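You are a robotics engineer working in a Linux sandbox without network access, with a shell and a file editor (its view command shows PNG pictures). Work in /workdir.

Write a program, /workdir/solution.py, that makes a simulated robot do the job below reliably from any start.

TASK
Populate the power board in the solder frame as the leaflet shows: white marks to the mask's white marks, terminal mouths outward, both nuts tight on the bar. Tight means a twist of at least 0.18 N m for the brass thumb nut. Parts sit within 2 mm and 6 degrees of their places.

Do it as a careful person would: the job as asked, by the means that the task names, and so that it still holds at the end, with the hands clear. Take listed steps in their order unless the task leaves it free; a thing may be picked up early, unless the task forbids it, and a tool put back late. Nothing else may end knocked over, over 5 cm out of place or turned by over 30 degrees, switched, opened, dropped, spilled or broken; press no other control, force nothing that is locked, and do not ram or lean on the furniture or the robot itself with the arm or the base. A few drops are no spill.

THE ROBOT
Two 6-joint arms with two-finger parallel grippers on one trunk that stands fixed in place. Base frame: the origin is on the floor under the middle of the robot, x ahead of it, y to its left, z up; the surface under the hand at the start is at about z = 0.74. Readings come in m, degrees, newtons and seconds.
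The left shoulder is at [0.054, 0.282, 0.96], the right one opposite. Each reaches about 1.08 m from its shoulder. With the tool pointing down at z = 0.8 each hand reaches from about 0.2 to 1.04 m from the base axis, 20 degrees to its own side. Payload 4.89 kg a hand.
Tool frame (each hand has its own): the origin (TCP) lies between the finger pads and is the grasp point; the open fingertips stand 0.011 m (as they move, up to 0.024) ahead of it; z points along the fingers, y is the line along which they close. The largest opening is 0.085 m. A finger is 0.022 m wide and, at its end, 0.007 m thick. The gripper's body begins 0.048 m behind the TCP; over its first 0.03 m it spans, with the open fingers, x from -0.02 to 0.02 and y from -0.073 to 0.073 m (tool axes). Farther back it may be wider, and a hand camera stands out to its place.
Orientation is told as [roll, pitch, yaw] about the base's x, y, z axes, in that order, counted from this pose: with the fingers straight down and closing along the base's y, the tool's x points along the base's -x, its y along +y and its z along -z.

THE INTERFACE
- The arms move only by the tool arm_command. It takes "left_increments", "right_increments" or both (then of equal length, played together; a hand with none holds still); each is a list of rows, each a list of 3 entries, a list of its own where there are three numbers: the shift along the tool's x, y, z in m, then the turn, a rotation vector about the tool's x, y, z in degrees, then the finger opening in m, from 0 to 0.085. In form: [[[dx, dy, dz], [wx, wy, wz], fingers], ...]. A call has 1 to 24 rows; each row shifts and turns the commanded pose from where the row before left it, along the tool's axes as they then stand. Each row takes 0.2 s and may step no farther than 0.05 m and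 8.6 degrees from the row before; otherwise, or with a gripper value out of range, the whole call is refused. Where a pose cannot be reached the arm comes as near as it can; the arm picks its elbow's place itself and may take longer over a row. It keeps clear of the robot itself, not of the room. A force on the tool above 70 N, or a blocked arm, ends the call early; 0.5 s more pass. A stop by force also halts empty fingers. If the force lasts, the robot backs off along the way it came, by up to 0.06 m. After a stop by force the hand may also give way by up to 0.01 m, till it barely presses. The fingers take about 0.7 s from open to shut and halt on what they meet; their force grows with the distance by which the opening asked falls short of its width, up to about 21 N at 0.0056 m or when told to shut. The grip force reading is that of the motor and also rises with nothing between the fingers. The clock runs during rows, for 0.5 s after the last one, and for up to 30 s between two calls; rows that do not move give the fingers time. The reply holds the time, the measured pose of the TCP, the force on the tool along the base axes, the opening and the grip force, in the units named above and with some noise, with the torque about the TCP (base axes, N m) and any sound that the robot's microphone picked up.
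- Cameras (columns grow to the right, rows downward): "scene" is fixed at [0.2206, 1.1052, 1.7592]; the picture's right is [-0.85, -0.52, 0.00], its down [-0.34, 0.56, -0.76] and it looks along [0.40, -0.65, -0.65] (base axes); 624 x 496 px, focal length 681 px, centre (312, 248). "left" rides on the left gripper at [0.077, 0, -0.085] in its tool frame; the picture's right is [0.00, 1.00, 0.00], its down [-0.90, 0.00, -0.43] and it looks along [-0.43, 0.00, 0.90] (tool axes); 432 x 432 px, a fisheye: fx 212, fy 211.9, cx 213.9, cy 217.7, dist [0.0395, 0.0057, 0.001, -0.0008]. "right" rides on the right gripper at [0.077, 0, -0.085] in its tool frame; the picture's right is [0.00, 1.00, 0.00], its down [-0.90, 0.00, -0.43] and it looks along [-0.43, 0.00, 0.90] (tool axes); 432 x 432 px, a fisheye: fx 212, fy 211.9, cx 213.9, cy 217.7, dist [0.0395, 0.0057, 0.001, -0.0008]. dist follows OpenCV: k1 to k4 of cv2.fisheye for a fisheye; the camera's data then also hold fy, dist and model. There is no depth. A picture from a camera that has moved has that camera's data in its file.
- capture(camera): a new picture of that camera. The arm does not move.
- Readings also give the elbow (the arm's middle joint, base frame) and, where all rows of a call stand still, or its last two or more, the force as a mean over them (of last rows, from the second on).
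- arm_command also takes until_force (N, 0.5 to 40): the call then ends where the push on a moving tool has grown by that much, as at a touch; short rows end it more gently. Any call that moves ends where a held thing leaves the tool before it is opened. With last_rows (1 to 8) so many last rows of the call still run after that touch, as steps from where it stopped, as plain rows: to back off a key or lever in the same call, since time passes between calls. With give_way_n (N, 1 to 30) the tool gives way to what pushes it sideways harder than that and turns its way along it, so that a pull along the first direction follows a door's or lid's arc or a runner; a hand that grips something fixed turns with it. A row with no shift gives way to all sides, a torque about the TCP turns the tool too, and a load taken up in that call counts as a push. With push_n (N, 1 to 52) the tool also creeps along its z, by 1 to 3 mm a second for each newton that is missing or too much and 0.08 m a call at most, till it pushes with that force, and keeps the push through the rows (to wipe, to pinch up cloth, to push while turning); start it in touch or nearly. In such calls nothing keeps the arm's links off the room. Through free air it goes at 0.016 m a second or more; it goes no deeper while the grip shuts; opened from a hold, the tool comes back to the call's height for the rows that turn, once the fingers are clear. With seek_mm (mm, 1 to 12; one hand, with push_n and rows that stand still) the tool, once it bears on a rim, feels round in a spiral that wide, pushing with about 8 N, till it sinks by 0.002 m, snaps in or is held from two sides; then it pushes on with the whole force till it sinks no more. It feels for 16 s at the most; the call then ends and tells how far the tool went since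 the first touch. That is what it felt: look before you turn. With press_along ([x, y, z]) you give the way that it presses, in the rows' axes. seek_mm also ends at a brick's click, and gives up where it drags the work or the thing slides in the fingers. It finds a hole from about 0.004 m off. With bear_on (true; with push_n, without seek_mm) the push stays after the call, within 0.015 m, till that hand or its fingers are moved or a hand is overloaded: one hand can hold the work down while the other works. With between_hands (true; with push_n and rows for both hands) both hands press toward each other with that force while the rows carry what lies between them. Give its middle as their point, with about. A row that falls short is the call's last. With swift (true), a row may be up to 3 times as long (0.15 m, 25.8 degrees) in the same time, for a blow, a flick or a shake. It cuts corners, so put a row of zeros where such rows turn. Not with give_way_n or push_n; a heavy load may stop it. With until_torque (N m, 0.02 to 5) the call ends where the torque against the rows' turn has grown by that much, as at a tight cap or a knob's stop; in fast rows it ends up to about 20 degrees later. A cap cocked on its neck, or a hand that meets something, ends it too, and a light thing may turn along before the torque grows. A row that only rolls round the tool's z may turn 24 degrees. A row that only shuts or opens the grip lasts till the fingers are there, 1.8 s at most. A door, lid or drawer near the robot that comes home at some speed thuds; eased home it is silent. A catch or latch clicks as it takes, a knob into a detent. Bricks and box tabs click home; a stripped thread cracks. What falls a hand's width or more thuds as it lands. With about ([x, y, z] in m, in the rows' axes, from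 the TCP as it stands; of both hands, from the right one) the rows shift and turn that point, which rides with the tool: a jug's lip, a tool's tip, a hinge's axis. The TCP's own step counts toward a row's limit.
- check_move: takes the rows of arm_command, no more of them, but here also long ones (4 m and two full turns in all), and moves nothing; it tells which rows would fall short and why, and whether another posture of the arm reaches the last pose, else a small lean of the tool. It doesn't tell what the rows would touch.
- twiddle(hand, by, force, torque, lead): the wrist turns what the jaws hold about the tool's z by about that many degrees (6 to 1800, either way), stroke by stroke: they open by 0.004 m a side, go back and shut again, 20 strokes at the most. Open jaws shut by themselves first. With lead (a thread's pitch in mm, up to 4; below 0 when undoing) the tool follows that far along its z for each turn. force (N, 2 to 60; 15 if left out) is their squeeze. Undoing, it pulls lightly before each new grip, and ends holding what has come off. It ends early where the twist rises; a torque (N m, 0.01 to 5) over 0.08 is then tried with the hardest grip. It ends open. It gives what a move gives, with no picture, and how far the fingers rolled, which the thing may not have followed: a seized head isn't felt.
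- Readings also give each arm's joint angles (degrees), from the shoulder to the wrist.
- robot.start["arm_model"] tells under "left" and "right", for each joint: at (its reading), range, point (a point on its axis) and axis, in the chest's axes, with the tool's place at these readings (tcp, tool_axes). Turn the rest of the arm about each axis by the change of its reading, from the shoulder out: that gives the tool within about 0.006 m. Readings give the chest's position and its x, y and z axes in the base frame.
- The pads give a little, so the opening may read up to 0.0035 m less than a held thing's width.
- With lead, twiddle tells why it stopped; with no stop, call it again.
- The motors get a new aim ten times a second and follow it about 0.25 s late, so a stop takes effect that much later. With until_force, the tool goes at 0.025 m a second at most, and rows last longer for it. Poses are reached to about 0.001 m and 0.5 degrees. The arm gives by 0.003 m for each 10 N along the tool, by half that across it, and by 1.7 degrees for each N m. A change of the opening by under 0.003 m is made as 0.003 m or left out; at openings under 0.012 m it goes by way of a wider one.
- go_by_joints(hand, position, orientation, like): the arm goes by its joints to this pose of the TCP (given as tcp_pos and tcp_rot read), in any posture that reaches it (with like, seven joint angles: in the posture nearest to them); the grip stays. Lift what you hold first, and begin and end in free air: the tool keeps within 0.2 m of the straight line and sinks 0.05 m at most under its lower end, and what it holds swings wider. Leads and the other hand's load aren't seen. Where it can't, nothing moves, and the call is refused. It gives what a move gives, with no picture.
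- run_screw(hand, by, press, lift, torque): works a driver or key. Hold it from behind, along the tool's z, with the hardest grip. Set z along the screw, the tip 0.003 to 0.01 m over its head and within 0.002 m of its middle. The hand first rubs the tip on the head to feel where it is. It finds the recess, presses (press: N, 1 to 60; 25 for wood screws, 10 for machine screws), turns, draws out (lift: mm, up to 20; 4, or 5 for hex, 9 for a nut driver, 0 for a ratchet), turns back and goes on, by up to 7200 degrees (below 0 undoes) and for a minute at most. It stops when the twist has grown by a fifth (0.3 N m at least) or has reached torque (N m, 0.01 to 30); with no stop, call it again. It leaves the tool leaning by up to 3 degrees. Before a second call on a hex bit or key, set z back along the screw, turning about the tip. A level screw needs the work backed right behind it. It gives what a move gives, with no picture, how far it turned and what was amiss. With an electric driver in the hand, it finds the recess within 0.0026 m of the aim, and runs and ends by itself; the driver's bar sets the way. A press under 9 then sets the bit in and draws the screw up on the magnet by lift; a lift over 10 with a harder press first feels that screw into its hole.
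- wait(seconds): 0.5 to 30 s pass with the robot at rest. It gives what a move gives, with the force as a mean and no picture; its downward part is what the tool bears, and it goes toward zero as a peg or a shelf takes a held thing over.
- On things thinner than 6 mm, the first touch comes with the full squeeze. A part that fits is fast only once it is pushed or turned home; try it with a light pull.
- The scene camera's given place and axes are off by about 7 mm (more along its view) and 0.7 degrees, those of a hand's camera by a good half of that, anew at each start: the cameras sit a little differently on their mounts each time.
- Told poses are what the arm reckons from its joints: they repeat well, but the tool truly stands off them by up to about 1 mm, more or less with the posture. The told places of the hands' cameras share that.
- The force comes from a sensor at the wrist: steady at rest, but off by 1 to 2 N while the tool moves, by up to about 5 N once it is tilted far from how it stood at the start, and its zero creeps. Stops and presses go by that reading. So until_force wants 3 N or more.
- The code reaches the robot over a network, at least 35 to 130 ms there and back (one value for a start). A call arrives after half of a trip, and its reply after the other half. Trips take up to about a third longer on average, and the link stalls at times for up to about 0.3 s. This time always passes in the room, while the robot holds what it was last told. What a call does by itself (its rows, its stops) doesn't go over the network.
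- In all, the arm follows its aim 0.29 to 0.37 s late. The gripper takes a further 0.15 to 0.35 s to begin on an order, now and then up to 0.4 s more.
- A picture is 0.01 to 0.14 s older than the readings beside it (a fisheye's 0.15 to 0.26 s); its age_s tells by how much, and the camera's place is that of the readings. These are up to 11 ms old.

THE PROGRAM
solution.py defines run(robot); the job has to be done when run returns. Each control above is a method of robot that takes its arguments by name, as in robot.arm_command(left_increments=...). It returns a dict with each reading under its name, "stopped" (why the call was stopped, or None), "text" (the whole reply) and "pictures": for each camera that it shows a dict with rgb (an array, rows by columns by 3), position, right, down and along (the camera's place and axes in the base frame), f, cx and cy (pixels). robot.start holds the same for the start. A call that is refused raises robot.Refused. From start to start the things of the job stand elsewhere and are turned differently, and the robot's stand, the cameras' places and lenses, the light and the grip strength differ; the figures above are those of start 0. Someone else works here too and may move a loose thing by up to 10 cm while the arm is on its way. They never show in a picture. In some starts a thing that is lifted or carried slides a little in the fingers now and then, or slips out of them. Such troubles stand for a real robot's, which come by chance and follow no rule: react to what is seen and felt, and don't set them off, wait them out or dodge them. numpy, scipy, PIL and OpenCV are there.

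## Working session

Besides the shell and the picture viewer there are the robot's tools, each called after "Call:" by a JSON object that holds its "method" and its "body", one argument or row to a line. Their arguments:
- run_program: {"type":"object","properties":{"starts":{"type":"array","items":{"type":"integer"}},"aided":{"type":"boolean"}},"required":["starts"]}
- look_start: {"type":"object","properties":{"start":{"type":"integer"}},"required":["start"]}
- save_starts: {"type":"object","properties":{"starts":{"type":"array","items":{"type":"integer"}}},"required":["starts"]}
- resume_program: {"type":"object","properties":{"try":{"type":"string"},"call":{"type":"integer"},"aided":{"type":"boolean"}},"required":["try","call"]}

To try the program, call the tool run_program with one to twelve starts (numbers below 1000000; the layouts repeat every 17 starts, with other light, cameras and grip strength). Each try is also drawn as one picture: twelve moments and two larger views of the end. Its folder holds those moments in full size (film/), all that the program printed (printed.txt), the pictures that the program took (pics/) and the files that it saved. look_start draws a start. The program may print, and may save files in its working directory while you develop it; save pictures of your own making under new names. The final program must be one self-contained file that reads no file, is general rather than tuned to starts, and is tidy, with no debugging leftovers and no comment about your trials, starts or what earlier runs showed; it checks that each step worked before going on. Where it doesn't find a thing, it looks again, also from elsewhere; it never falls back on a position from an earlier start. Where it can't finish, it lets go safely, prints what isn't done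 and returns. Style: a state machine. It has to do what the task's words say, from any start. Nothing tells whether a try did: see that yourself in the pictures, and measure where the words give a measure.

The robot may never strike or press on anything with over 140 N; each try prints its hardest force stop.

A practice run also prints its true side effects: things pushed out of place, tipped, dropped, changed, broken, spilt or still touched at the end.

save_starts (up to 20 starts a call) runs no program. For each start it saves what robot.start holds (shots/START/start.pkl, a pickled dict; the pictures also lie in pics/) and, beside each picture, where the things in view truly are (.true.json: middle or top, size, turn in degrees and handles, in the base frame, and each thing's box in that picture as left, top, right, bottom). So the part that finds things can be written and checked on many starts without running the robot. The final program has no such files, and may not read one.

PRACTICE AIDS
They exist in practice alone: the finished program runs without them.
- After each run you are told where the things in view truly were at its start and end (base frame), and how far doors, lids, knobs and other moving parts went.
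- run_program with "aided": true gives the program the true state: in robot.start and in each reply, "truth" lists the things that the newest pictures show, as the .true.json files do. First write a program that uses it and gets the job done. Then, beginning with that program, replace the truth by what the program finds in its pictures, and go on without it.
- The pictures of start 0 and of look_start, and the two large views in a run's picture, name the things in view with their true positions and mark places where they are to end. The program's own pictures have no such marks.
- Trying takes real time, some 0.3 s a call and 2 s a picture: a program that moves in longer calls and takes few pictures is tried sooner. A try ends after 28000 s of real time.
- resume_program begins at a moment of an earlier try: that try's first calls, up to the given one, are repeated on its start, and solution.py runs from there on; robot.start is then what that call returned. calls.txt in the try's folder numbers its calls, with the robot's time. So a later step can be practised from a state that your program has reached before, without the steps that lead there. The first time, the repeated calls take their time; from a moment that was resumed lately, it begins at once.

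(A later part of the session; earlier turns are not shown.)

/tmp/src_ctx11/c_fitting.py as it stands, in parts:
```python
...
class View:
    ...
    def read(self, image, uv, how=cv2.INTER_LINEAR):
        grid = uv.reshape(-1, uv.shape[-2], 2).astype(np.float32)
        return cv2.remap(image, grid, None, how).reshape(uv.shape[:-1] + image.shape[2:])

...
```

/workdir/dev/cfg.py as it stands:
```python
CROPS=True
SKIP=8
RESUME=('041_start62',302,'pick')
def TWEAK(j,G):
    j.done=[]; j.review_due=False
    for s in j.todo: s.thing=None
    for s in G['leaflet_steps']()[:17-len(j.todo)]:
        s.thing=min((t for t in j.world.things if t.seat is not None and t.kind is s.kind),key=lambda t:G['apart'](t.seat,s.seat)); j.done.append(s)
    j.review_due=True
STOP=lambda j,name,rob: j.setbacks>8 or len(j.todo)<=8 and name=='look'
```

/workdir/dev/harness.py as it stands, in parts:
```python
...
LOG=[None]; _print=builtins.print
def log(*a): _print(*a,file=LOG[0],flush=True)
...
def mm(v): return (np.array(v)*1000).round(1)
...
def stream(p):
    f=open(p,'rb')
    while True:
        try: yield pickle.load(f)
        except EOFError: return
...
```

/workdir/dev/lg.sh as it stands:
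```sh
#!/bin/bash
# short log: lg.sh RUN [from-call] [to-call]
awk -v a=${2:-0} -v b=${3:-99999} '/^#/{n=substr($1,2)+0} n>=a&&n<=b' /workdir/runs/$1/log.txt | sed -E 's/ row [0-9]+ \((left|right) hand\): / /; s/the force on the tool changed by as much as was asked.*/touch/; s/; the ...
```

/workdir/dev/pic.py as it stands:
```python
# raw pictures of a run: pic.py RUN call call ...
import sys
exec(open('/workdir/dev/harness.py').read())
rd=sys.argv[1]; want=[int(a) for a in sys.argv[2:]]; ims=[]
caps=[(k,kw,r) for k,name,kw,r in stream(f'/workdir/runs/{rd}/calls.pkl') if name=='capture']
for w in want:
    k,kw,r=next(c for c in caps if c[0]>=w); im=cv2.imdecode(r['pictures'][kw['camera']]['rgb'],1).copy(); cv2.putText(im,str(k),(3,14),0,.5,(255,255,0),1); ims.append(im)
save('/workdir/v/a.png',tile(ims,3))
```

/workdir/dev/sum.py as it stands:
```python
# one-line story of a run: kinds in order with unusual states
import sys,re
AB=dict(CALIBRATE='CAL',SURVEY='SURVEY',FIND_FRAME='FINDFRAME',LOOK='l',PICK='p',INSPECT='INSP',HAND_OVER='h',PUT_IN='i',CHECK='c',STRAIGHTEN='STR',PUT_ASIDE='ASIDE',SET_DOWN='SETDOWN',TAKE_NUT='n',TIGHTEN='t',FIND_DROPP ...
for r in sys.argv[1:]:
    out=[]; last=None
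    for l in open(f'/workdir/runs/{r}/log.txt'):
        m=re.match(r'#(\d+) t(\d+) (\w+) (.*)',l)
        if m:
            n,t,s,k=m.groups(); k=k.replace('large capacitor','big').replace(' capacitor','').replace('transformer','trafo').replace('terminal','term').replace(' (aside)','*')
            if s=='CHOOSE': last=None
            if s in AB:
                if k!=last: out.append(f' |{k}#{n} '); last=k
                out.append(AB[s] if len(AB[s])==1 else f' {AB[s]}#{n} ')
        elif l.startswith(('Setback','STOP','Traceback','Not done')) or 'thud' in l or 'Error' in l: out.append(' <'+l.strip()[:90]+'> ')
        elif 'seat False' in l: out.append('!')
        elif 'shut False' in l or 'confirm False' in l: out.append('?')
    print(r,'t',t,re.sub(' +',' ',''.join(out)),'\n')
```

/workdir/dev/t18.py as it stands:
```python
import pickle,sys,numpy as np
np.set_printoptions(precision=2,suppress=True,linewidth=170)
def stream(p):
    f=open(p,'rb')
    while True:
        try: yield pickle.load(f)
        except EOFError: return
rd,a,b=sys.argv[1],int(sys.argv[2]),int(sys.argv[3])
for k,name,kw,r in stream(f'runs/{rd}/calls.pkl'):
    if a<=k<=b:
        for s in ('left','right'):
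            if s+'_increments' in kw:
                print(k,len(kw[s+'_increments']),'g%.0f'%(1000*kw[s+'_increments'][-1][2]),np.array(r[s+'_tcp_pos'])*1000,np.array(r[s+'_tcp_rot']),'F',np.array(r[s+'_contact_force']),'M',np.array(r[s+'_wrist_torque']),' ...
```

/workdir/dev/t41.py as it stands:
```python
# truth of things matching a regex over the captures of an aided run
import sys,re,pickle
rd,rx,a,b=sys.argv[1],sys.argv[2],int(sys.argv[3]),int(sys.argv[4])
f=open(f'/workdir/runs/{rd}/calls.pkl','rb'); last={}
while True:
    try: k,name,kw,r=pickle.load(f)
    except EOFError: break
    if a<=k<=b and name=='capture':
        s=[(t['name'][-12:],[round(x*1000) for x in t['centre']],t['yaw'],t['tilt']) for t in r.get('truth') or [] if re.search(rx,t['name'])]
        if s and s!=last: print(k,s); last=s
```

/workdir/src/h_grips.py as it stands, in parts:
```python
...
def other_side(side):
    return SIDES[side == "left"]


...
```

```bash
cd /workdir; python3 dev/sum.py 042_start62 | cut -c1-1200; sh dev/lg.sh 042_start62 | grep -v "fit_large\|TRUE [a-z]* [a-z]* \[" | cut -c1-130 | head -150
```

```text
042_start62 t 1365  |film#302 ph <Setback in state hand_over: the film capacitor slipped out> DROPPED#310 lphic |film#368 lphic |trafo#413 lp <Setback in state draw_out: the transformer slipped out> DROPPED#440 l |trafo#463 SURVEY#463 |trafo#495 lp INSP#522 ic |purple#537 lp ASIDE#553 lphic STR#606 c <STOP stop rule>  

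#302 t681 PICK film
 confirm True [-1.3 0.2 -0.1]
 feel short -0.8
 shut True gap 27.1 width 27.0 F [0.2 0. -0.2]
 fit_grip right 1 share 0.78 move [-0.6 -0.2 -0.5] [0.4 2.5 -0.6] gap 27.1
#309 t692 HAND_OVER film
 #310 right {} F[0.2, -1.2, 0.2] the held thing left the tool
Setback in state hand_over: the film slipped out
#310 t696 FIND_DROPPED film
 identify red [710. -108.] film@[711. -107. 765.] z[0.72 -0.69 0.] x[0. -0. -1.] m1.64 s1.7
 TRUE now red film [710. -105. 764.] -126.0 90
 TRUE now red film [768. 157. 746.] 163.0 90
#317 t711 LOOK film
 identify red [710. -108.] film@[711. -107. 765.] z[0.73 -0.68 -0.] x[-0. -0. 1.] m1.47 s2.3
 plan right tilt 1 w [12.] merit [1.29] spot None
#325 t727 PICK film
 confirm True [0.1 0.1 -0.]
 feel short -0.4
 shut True gap 12.0 width 12.0 F [0.4 1. -0.2]
 fit_grip right 1 share 1.00 move [-0.1 -0. -0.1] [-0. -0.1 0.] gap 12.0
#332 t742 HAND_OVER film
 fit_grip right 2 share 1.00 move [-0. -0. -0.] [-0. -0. 0.] off [-0. -0.1 0.2] gap 12.0
 feel short 0.2 3.5
 shut True gap 12.0 width 12.0 F [0.2 0.2 -2.]
 fit_grip left 2 share 0.99 move [0.1 0. 0.] [-0. 0.1 0.] off [-0.9 -0. -0.3] gap 12.0
#346 t766 PUT_IN film
 fit_grip left 1 share 1.00 move [0.1 -0. 0.] [0. 0. -0.] gap 12.0
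 feel short 0.7
 seat True off [-0.2 0.4 -0.8] F [-0.9 0.6 2.3] tilt 0
#353 t782 CHECK film
 sits 1 0.1mm 0.4deg [0. 0.2 -0.4] [0.1 -0.1 -2.1] s0.20
 sits 3 0.5mm 1.4deg [-0.2 1.3 -0.6] [0.1 -0.5 -0.6] s0.91
#360 t795 REVIEW film
 sits 4 0.5mm 1.1deg [0.7 -0.9 -0.2] [0.5 -0.1 -0.8] s0.84
 sits 4 0.8mm 2.2deg [0.4 -0.9 2.] [0.8 0.1 0.2] s0.62
 sits 4 0.6mm 2.8deg [0.1 -0.3 2.8] [0.6 0. 0.3] s0.43
 sits 4 0.1mm 1.6deg [-1.3 -0.6 -0.8] [-0. -0.1 -0.4] s9.00
 TRUE upright copper choke [-1.1 -0.5 -3.2] yaw-goal -179.6 tilt 0
#368 t807 LOOK film
 identify red [768. 160.] film@[769. 159. 746.] z[0.29 0.96 0.] x[-0.96 0.29 0.] m1.70 s1.7
 plan right tilt 5 w [27.] merit [0.9] spot None
#377 t840 PICK film
 confirm True [-1.4 0.1 -0.1]
 feel short 0.7
 shut True gap 27.1 width 27.0 F [0.2 0.3 -0.2]
 fit_grip right 1 share 1.00 move [-1.1 0. 0.7] [-0.7 3.7 0.6] gap 27.1
#384 t852 HAND_OVER film
 fit_grip right 2 share 0.95 move [0. -0. 0.1] [-0. 0.1 0.] off [1. -1.2 -0.8] gap 27.1
 feel short -0.1 3.5
 shut True gap 26.8 width 27.0 F [-2.3 1.1 -2.]
 fit_grip left 2 share 0.94 move [0. 0.2 -1.] [0.2 0.3 -0.] off [-0.7 -0.8 0.1] gap 26.8
#398 t874 PUT_IN film
 fit_grip left 1 share 1.00 move [-0.1 0. -0.] [-0. -0. 0.] gap 26.8
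 feel short 6.5
 feel short 0.9 8.0
 seat True off [0.5 0.1 -0.6] F [-0.6 0.4 1.1] tilt 0
#406 t891 CHECK film
 sits 1 0.2mm 0.4deg [-0.3 0.3 0.] [0.2 0.1 -0.9] s0.11
 sits 3 0.6mm 0.8deg [-0.4 0.7 -0.1] [0.2 0.5 -0.4] s0.97
#413 t904 LOOK transformer
 identify blue [772. 532.] transformer@[772. 534. 765.] z[-0. -0. 1.] x[0.14 0.99 0.] m1.68 s1.0
 plan left tilt 1 w [33.] merit [1.5] spot None
#421 t920 PICK transformer
 confirm True [0.3 0.2 -0.6]
 feel short 0.2
 shut True gap 32.9 width 33.0 F [-0.5 0.2 -0.7]
#426 t936 DRAW_OUT transformer
 feel short 13.5
 #438 left {} F[-1.8, 0.9, 0.5] the held thing left the tool
Setback in state draw_out: the transformer slipped out
#440 t972 FIND_DROPPED transformer
 TRUE now blue transformer [830. 476. 763.] 49.0 0
#447 t987 LOOK transformer
#455 t1003 REVIEW transformer
 sits 4 0.4mm 0.5deg [-0.4 0.2 -0.3] [0.4 0.1 -0.7] s0.76
 sits 4 0.5mm 1.4deg [0.9 -1.1 -0.1] [0.5 -0.1 -0.9] s0.82
 sits 4 0.8mm 3.2deg [0.3 -0.5 3.1] [0.8 -0. 0.4] s0.51
 sits 4 0.6mm 1.8deg [-1.3 -0.9 1.] [0.5 -0.4 0.4] s0.56
 sits 4 0.2mm 2.2deg [-0.6 -1.5 -1.5] [0.1 -0.1 -0.4] s9.00
 TRUE upright copper choke [-1.2 -0.7 -3.4] yaw-goal -179.5 tilt 0
#463 t1017 SURVEY transformer
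 identify purple [652. 588.] purple@[652. 589. 749.] z[-0.82 -0.57 0.] x[0.56 -0.82 -0.1] m1.44 s0.1
 identify purple [730. -280.] purple@[730. -278. 749.] z[0.76 0.65 -0.] x[0.65 -0.76 0.02] m1.40 s0.2
 identify blue [864. 466.] transformer@[862. 462. 766.] z[0. 0.01 1.] x[0.84 0.54 -0.] m1.38 s0.5
 identify brass [632. -20.] nut@[632. -19. 751.] z[-0. 0. 1.] x[1. -0.02 0.] m1.78 s0.3
 identify brass [632. 248.] nut@[631. 248. 750.] z[-0. -0. 1.] x[1. -0.01 0.] m1.84 s0.4
 identify black [866. -26.] relay@[863. -28. 756.] z[0. 0. 1.] x[-0.3 0.95 -0.] m1.62 s0.6
 identify black [628. 512.] relay@[626. 512. 755.] z[0. -0. 1.] x[0.98 0.2 -0.] m1.55 s0.5
 identify black [1082. -488.] relay@[1063. -509. 747.] z[-0.04 0.56 0.83] x[-1. -0.02 -0.03] m0.96 s0.1
 identify grey [616. 348.] terminal@[617. 345. 755.] z[-0.04 -0.93 0.36] x[0.98 -0.11 -0.18] m1.24 s0.4
 identify grey [752. 36.] terminal@[752. 36. 748.] z[-0.7 0.71 0.] x[-0.71 -0.7 -0.] m1.61 s0.1
#495 t1075 LOOK transformer
 identify blue [860. 458.] transformer@[862. 462. 765.] z[0. -0. 1.] x[0.83 0.56 0.] m1.69 s1.1
 plan left tilt 1 w [33.] merit [1.5] spot None
#503 t1119 PICK transformer
 confirm True [0.1 -0.7 -0.5]
 feel short 0.1
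 shut True gap 32.9 width 33.0 F [-0.6 0.2 -0.1]
#508 t1132 DRAW_OUT transformer
 feel short 18.4
#522 t1170 INSPECT transformer
 fit_grip left 2 share 0.91 move [-0.2 0. 3.6] [-0.1 -0.4 -0.2] off [-1.8 0.8 2.] gap 32.9
#530 t1188 PUT_IN transformer
 fit_grip left 1 share 0.99 move [-0. -0. 0.] [-0. -0.1 0.] gap 32.9
 feel short 0.0
 seat True off [0.1 0.2 -1.5] F [-0.4 0.8 0.] tilt 0
#536 t1200 CHECK transformer
 sits 1 0.1mm 0.9deg [0.6 -0.1 -0.7] [0.1 0.1 -0.5] s0.77
#537 t1200 LOOK purple
 identify purple [652. 588.] purple@[652. 589. 749.] z[-0.83 -0.56 -0.] x[0.56 -0.82 -0.1] m1.74 s0.9
 plan left tilt 1 w [18.] merit [1.3] spot [760. 100. 749.2]
#546 t1218 PICK purple
 confirm True [0.1 0.3 0.2]
 feel short -0.0
 shut True gap 18.0 width 18.0 F [-0.5 0.7 0.3]
 fit_grip left 1 share 0.95 move [0. 0. 0.] [0. -0. 0.] gap 18.0
#553 t1235 PUT_ASIDE purple
 fit_grip left 1 share 0.95 move [0. 0. 0.] [0. -0. 0.] gap 18.0
 feel short 1.9 3.0
#559 t1250 LOOK purple
 identify purple [762. 98.] purple@[763. 100. 749.] z[-0.06 1. -0.] x[-0.99 -0.05 0.14] m1.80 s0.2
 plan right tilt 0 w [18.] merit [0.86] spot None
#573 t1287 PICK purple
 confirm True [-1.4 0.1 -0.]
 feel short 0.1
 shut True gap 18.0 width 18.0 F [1. 0.4 0.3]
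 fit_grip right 1 share 0.98 move [-0. -0. -0.] [-0. -0.1 0.] gap 18.0
#580 t1300 HAND_OVER purple
 fit_grip right 2 share 0.94 move [-0. -0. -0.] [1. 0. 0.] off [-0.1 -0.1 0.2] gap 18.0
 feel short -0.2 3.5
 shut True gap 18.0 width 18.0 F [0.1 1.1 -1.5]
 fit_grip left 2 share 0.98 move [0.1 -0. 0.] [-0. 0.1 -8.] off [-1. -0.1 -0.3] gap 18.0
#594 t1323 PUT_IN purple
 fit_grip left 1 share 0.91 move [0.1 -0.1 0.6] [0.1 -1.9 -2.] gap 18.0
 feel short 0.3
 seat True off [0.8 -0.7 -1.2] F [-0.6 0. 2.] tilt 1
#600 t1335 CHECK purple
 sits 3 0.5mm 5.2deg [-0.4 0.3 -5.1] [-0.4 -0.2 1.] s0.35
 TRUE purple [-0.4 -1.3 -2.7] yaw-goal -3.4 tilt 0
#606 t1343 STRAIGHTEN purple
 feel short -0.6
 shut True gap 18.0 width 18.0 F [-0.3 1.2 0.6]
#612 t1356 CHECK purple
 sits 3 0.3mm 2.3deg [-0.9 0.6 2.1] [-0.2 -0.2 1.3] s0.46
 TRUE purple [-0.8 -0.2 -2.1] yaw-goal 1.7 tilt 0
STOP stop rule
```

```bash
cd /workdir && python3 dev/t18.py 042_start62 424 447; python3 dev/t18.py 042_start62 506 524;  python3 dev/pic.py 042_start62 422 442 446 448 497 504
```

```text
424 1 g45 [771.  534.1 817.6] [ 0.6  0.1 -7. ] F [-0.2  0.5 -0.1] M [-0.06 -0.05  0.  ] 45.1 
425 11 g45 [772.1 534.3 789.5] [ 0.6  0.  -7. ] F [ 0.2  0.2 -0.1] M [-0.01  0.03  0.02] 45.1 
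426 2 g0 [772.  534.1 789.3] [ 0.5 -0.1 -6.9] F [-0.5  0.2 -0.7] M [0.02 0.08 0.01] 32.9 
427 23 g0 [667.7 360.4 834.7] [  0.  -49.7  59.9] F [-0.7  0.2  1.1] M [-0.09 -0.06 -0.11] 0.0 
428 2 g0 [688.5 396.5 782.5] [  0.  -49.5  59.9] F [-1.4  0.   0.7] M [-0.03 -0.15 -0.18] 0.0 
429 11 g0 [696.1 408.2 774.4] [ -0.1 -49.9  60. ] F [-0.5  0.3  2.3] M [-0.04 -0.12 -0.13] 0.0 S
430 5 g0 [696.1 408.6 773.6] [ -1.  -52.2  60.6] F [ 2.   1.  36.6] M [ 0.17 -0.61 -0.6 ] 0.0 
431 4 g0 [771.5 534.5 791.4] [ 0.7  0.1 -6.9] F [  2.   2. -11.] M [ 0.16 -0.41  0.24] 32.9 
432 15 g0 [771.3 534.4 792.9] [ 0.7 -0.1 -7. ] F [ 0.6  2.5 -1.7] M [ 0.11  0.21 -0.08] 32.9 
433 4 g0 [771.1 534.3 793.5] [ 0.8 -0.4 -6.9] F [  9.1   5.7 -11.2] M [ 0.63 -1.41  0.18] 32.9 
434 15 g0 [770.9 534.2 795.3] [ 0.7  0.3 -7. ] F [ 0.3  4.  -1.7] M [ 0.16  0.2  -0.05] 32.9 
435 4 g0 [771.1 534.  796.2] [ 0.7  0.  -7.1] F [ 1.2  3.1 -4.8] M [ 0.36 -0.71  0.17] 32.9 
436 4 g0 [771.1 533.6 798. ] [ 0.8 -0.4 -7. ] F [  1.4   0.8 -13.3] M [ 0.3  -0.43  0.05] 32.9 
437 15 g0 [771.6 534.2 800.2] [ 0.9 -0.6 -7. ] F [ 2.5  2.9 -8.7] M [ 0.32 -0.64 -0.04] 32.9 
438 15 g0 [771.7 533.5 803.3] [ 0.6 -0.3 -6.9] F [-1.8  0.9  0.5] M [-0.1  -0.19 -0.01] 0.0 S
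439 6 g0 [664.3 353.9 796.6] [  0.  -49.8  60. ] F [-1.1  0.3  0.5] M [-0.04 -0.13 -0.16] 0.0 
440 23 g0 [ 550.9 -480.5  999.3] [ 0.2 -0.3  0. ] F [ 0.3  0.5 -0.3] M [-0.09  0.08 -0.01] 0.0 
441 5 g0 [772.6 534.  835. ] [ 0.5 -0.3 -6.9] F [-0.3  0.4 -1.1] M [-0.06 -0.07  0.  ] 0.0 
442 18 g85 [789.9 565.3 856.5] [   0.   -20.1 -120.2] F [ 0.3 -0.5 -0.9] M [ 0.03  0.02 -0.02] 85.2 
444 11 g85 [753.4 564.7 858.2] [ -0.1 -20.  -60. ] F [-0.5  0.5 -2.1] M [-0.1  -0.15 -0.01] 85.2 
446 22 g85 [765.4 498.5 858.2] [ -0.1 -20.2  80.2] F [0.2 1.1 0.3] M [-0.12  0.03  0.01] 85.2 
506 1 g45 [861.4 462.1 814.3] [ -0.3  -0.8 -56.1] F [-0.1  0.5  0.2] M [-0.06 -0.05 -0.01] 45.1 
507 11 g45 [861.8 462.  786.5] [ -0.3  -0.8 -56.1] F [-0.4  0.9  0.1] M [-0.12 -0.08  0.02] 45.1 
508 2 g0 [861.6 461.9 786.6] [  0.1  -0.9 -56.3] F [-0.6  0.2 -0.1] M [-0.13 -0.18  0.05] 32.9 
509 22 g0 [700.1 339.1 832.5] [ -0.3 -49.5  40.1] F [-0.6  1.3  1.3] M [-0.17 -0.01 -0.2 ] 0.0 
510 3 g0 [700.2 338.9 832.7] [ -0.2 -49.5  40.1] F [-0.5  1.3  1.4] M [-0.18  0.02 -0.18] 0.0 
511 2 g0 [732.6 365.8 779.6] [ -0.2 -49.5  40.1] F [-1.   1.2  1.6] M [-0.18 -0.03 -0.2 ] 0.0 
512 11 g0 [738.2 370.5 775.4] [ -0.3 -49.7  40.1] F [0.1 2.3 4.1] M [-0.22  0.01 -0.22] 0.0 S
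513 5 g0 [736.5 371.6 774. ] [ -0.4 -52.   40.3] F [-12.6  -7.2  44.9] M [-0.12 -0.24 -0.15] 0.0 
514 4 g0 [861.8 462.8 787.2] [  0.6  -1.1 -56.2] F [ 6.1  4.6 -7.6] M [-0.09 -0.33  0.06] 33.1 
515 15 g0 [861.8 462.8 788. ] [  0.6  -1.  -56.2] F [ 5.6  4.7 -8. ] M [-0.03 -0.39  0.07] 33.1 
516 15 g0 [861.8 462.4 788.9] [  0.7  -1.  -56.2] F [ 4.9  4.5 -7.6] M [-0.02 -0.35  0.09] 33.1 
517 15 g0 [861.5 461.9 793.1] [  0.2  -0.9 -56.4] F [-0.4  0.4 -0.5] M [-0.03 -0.09 -0.01] 33.1 
518 4 g0 [860.9 461.8 795.1] [  0.2  -0.9 -56.4] F [-0.3  0.8 -1.1] M [-0.08 -0.08 -0.01] 33.1 
519 4 g0 [861.3 462.2 797.1] [  0.2  -0.9 -56.4] F [-0.4  0.6 -1.1] M [-0.08 -0.09 -0.01] 33.1 
520 6 g0 [691.  331.2 793.6] [ -0.1 -49.7  40. ] F [-0.7  1.1  0.5] M [-0.09 -0.06 -0.2 ] 0.0 
521 23 g0 [ 550.  -480.2  999.8] [0.2 0.  0.1] F [ 1.3 -0.2  0.2] M [0.01 0.21 0.01] 0.0 
522 6 g0 [861.4 462.3 851.9] [  0.1  -0.9 -56.4] F [-0.6  0.7 -1.1] M [-0.1  -0.1   0.01] 33.1 
524 14 g0 [749.9   6.5 852.7] [-30.   13.3 -18.1] F [ 0.3 -0.2 -1. ] M [ 0.01 -0.03 -0.03] 32.9 
```

View /workdir/v/a.png

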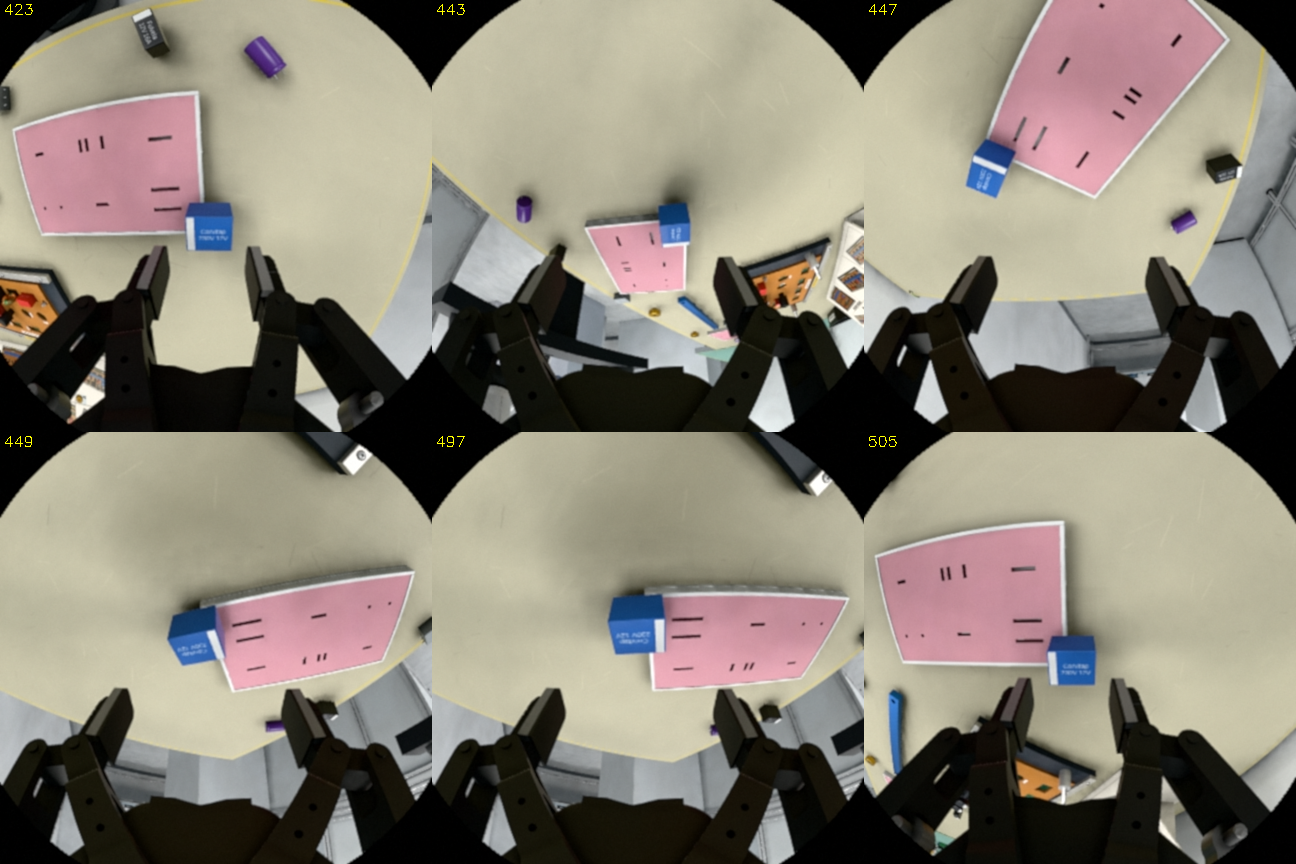

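```bash
cd /workdir && cat > /tmp/a6.py <<'EOF'
exec(open('/workdir/dev/harness.py').read()); LOG[0]=io.StringIO()
import glob,re
for lp in sorted(glob.glob('/workdir/runs/0[2-4]*/log.txt')):
    rd=lp.split('/')[-2]; L=[l for l in open(lp) if l.startswith('#')]
    idx=[i for i,l in enumerate(L) if 'DRAW_OUT' in l]
    if not idx or rd<'030': continue
    spans=[(int(L[i].split()[0][1:]),int(L[i+1].split()[0][1:]),L[i].split()[3],L[i+1].split()[2]) for i in idx if i+1<len(L)]
    C={k:(kw,{a:b for a,b in r.items() if a!='pictures'}) for k,name,kw,r in stream(f'/workdir/runs/{rd}/calls.pkl') if any(a<=k<=b for a,b,_,_ in spans)}
    for a,b,kind,nxt in spans:
        side=[k[:-11] for k in C[a][0] if k.endswith('_increments')][0]; z0=C[a][1][side+'_tcp_pos'][2]
        push=[round(C[k][1][other_side(side)+'_contact_force'][2]) for k in range(a,b) if 'bear_on' in C[k][0]]
        _print(rd,a,kind,mm(C[a][1][side+'_tcp_pos']).round(),'push',push,nxt,' '.join('%.0f/%.0f'%(-C[k][1][side+'_contact_force'][2],1000*(C[k][1][side+'_tcp_pos'][2]-z0)) for k in range(a+1,b) if side+'_increments' in C[k][0]))
EOF
python3 /tmp/a6.py
```

```text
034_start14 251 film [776. 267. 769.] push [25] INSPECT 1/3 0/4 0/7
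034_start16 107 choke [ 685. -190.  790.] push [24] INSPECT 4/0 7/0 10/1 10/2 -0/7 0/9 0/12
034_start9 453 purple [ 668. -311.  767.] push [24] INSPECT 1/3 1/5 1/8
035_start18 838 relay [684. 328. 769.] push [25] INSPECT 1/2 0/5 0/7
035_start23 741 terminal [ 813. -170.  767.] push [32] INSPECT 2/3 2/5 2/7
035_start25 669 transformer [770. 365. 797.] push [38] INSPECT -0/3 0/5 0/7
035_start27 447 transformer [686. 420. 786.] push [34] INSPECT -0/2 0/5 0/7
041_start55 758 relay [ 797. -224.  782.] push [22] INSPECT 6/-0 8/-0 9/1 6/3 5/4 2/7 1/10 2/12
041_start58 465 purple [ 681. -267.  788.] push [33] INSPECT 6/0 10/0 12/1 11/1 12/1 11/2 14/2 13/2 1/7 1/10 1/12
042_start62 426 transformer [772. 534. 789.] push [37] FIND_DROPPED 11/2 2/4 11/4 2/6 5/7 13/9 9/11 -0/14
042_start62 508 transformer [862. 462. 787.] push [45] INSPECT 8/1 8/1 8/2 0/7 1/9 1/11
```

```bash
cd /workdir && ls runs | grep -E "start(11|28|45)$"; ls shots; for r in $(ls runs | grep -E "start(11|28|45)$"); do python3 dev/sum.py $r | cut -c1-700; python3 dev/t41.py $r transformer 0 60 | head -1; done
```

```text
023_start11
024_start11
031_start11
036_start28
0
1
10
11
12
13
14
15
16
2
4
5
6
7
8
9
023_start11 t 2369  |board#0 CAL#0 |board#51 lpic |mask#77 lp ASIDE#91 lpic |choke#120 l |choke#128 lphic |big#171 lphic STR#221 c |big#235 lphic STR#290 c |film#305 lphic |film#350 lphic |trafo#393 lph <#420 right {} F[1.3, 1.6, -0.5] ['heard: thud']> INSP#424 hh? INSP#450 SETDOWN#458 ASIDE#458 lpic |purple#489 lphic |purple#541 lp ASIDE#557 lphic |term#606 lphiclpic |term#677 lph SETDOWN#717 ASIDE#717 lphic |relay#767 lpic |relay#793 lpi INSP#811 ic |bar#827 lpic |nut#853 lpintttttttttttc |nut#1020 lpintc |nut#1087 FINISH#1087  

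3 [(' transformer', [771, 534, 763], 83.0, 0)]
024_start11 t 182  |board#0 CAL#0 |trafo#51 lp <Setback in state draw_out: the arm fell short> RECOVER#82 <STOP stop rule>  

3 [(' transformer', [771, 534, 763], 83.0, 0)]
031_start11 t 152  <STOP stop rule>  

036_start28 t 1081  |board#0 CAL#0 |board#51 lpi <Setback in state put_in: the board slipped out> DROPPED#66 |board#73 lpi INSP#88 ic |mask#96 l |mask#103 lp ASIDE#116 <Setback in state put_aside: the mask slipped out> DROPPED#118 |mask#125 lpic |bar#146 lpic |nut#167 lpinttttttttc |nut#393 lpi <Setback in state put_in: the nut slipped out> DROPPED#410 lpi <STOP stop rule>  

3 [(' transformer', [771, 534, 763], 83.0, 0)]
```

```bash
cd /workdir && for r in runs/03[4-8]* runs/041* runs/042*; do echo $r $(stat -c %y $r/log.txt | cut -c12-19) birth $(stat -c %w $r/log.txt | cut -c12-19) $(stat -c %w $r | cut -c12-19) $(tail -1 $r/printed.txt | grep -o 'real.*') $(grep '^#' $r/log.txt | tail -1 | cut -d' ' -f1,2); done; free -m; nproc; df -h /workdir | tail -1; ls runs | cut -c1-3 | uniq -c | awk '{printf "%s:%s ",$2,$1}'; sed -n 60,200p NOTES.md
```

```text
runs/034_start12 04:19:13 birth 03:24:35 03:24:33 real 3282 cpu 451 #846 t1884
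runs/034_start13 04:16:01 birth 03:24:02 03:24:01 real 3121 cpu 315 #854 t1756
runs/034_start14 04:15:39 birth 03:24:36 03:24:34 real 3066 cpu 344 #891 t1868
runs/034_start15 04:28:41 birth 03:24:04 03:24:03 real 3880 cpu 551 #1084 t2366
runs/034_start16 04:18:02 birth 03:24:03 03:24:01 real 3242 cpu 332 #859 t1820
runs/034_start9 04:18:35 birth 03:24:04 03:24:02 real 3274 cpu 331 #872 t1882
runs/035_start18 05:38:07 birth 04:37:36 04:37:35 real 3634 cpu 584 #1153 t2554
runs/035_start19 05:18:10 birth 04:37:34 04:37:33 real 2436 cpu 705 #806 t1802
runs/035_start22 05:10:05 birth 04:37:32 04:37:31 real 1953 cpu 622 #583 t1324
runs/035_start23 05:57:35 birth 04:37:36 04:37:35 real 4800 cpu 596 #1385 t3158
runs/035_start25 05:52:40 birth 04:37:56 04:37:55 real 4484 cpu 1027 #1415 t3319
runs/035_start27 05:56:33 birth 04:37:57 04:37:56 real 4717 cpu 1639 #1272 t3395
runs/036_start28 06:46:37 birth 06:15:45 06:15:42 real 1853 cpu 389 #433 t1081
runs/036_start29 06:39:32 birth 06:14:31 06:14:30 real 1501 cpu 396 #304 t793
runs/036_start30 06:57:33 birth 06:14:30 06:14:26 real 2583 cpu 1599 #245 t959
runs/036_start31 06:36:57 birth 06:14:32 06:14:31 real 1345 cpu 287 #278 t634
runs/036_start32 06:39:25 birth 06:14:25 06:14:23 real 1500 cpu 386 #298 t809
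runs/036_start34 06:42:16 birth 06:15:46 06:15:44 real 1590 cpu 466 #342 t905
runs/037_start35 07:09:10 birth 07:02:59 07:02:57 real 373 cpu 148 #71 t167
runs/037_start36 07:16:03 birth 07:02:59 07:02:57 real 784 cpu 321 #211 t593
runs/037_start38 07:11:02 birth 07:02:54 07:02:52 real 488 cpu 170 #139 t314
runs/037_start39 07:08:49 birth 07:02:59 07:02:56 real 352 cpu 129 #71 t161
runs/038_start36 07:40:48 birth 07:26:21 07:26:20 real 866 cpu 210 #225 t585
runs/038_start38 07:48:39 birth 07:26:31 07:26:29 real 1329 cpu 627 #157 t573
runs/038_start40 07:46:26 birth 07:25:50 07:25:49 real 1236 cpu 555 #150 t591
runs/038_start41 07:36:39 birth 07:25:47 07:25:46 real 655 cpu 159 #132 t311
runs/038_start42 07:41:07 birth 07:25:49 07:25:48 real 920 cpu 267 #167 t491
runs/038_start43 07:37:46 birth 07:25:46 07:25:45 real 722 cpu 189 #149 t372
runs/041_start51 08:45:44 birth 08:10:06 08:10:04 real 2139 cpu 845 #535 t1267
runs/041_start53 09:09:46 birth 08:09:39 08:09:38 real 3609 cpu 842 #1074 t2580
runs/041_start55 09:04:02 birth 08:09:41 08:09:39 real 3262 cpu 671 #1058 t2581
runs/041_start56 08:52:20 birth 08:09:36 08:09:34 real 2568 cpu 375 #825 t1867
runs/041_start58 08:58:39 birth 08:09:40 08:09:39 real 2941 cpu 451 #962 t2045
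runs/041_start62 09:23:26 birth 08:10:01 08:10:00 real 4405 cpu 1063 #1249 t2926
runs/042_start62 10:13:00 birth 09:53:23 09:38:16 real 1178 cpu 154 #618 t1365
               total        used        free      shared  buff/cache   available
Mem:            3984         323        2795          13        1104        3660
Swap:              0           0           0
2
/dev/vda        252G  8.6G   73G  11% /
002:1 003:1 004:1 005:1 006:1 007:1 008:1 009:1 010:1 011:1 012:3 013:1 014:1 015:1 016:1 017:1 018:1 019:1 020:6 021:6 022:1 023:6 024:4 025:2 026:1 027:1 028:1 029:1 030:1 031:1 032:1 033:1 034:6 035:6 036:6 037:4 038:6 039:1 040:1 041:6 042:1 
```

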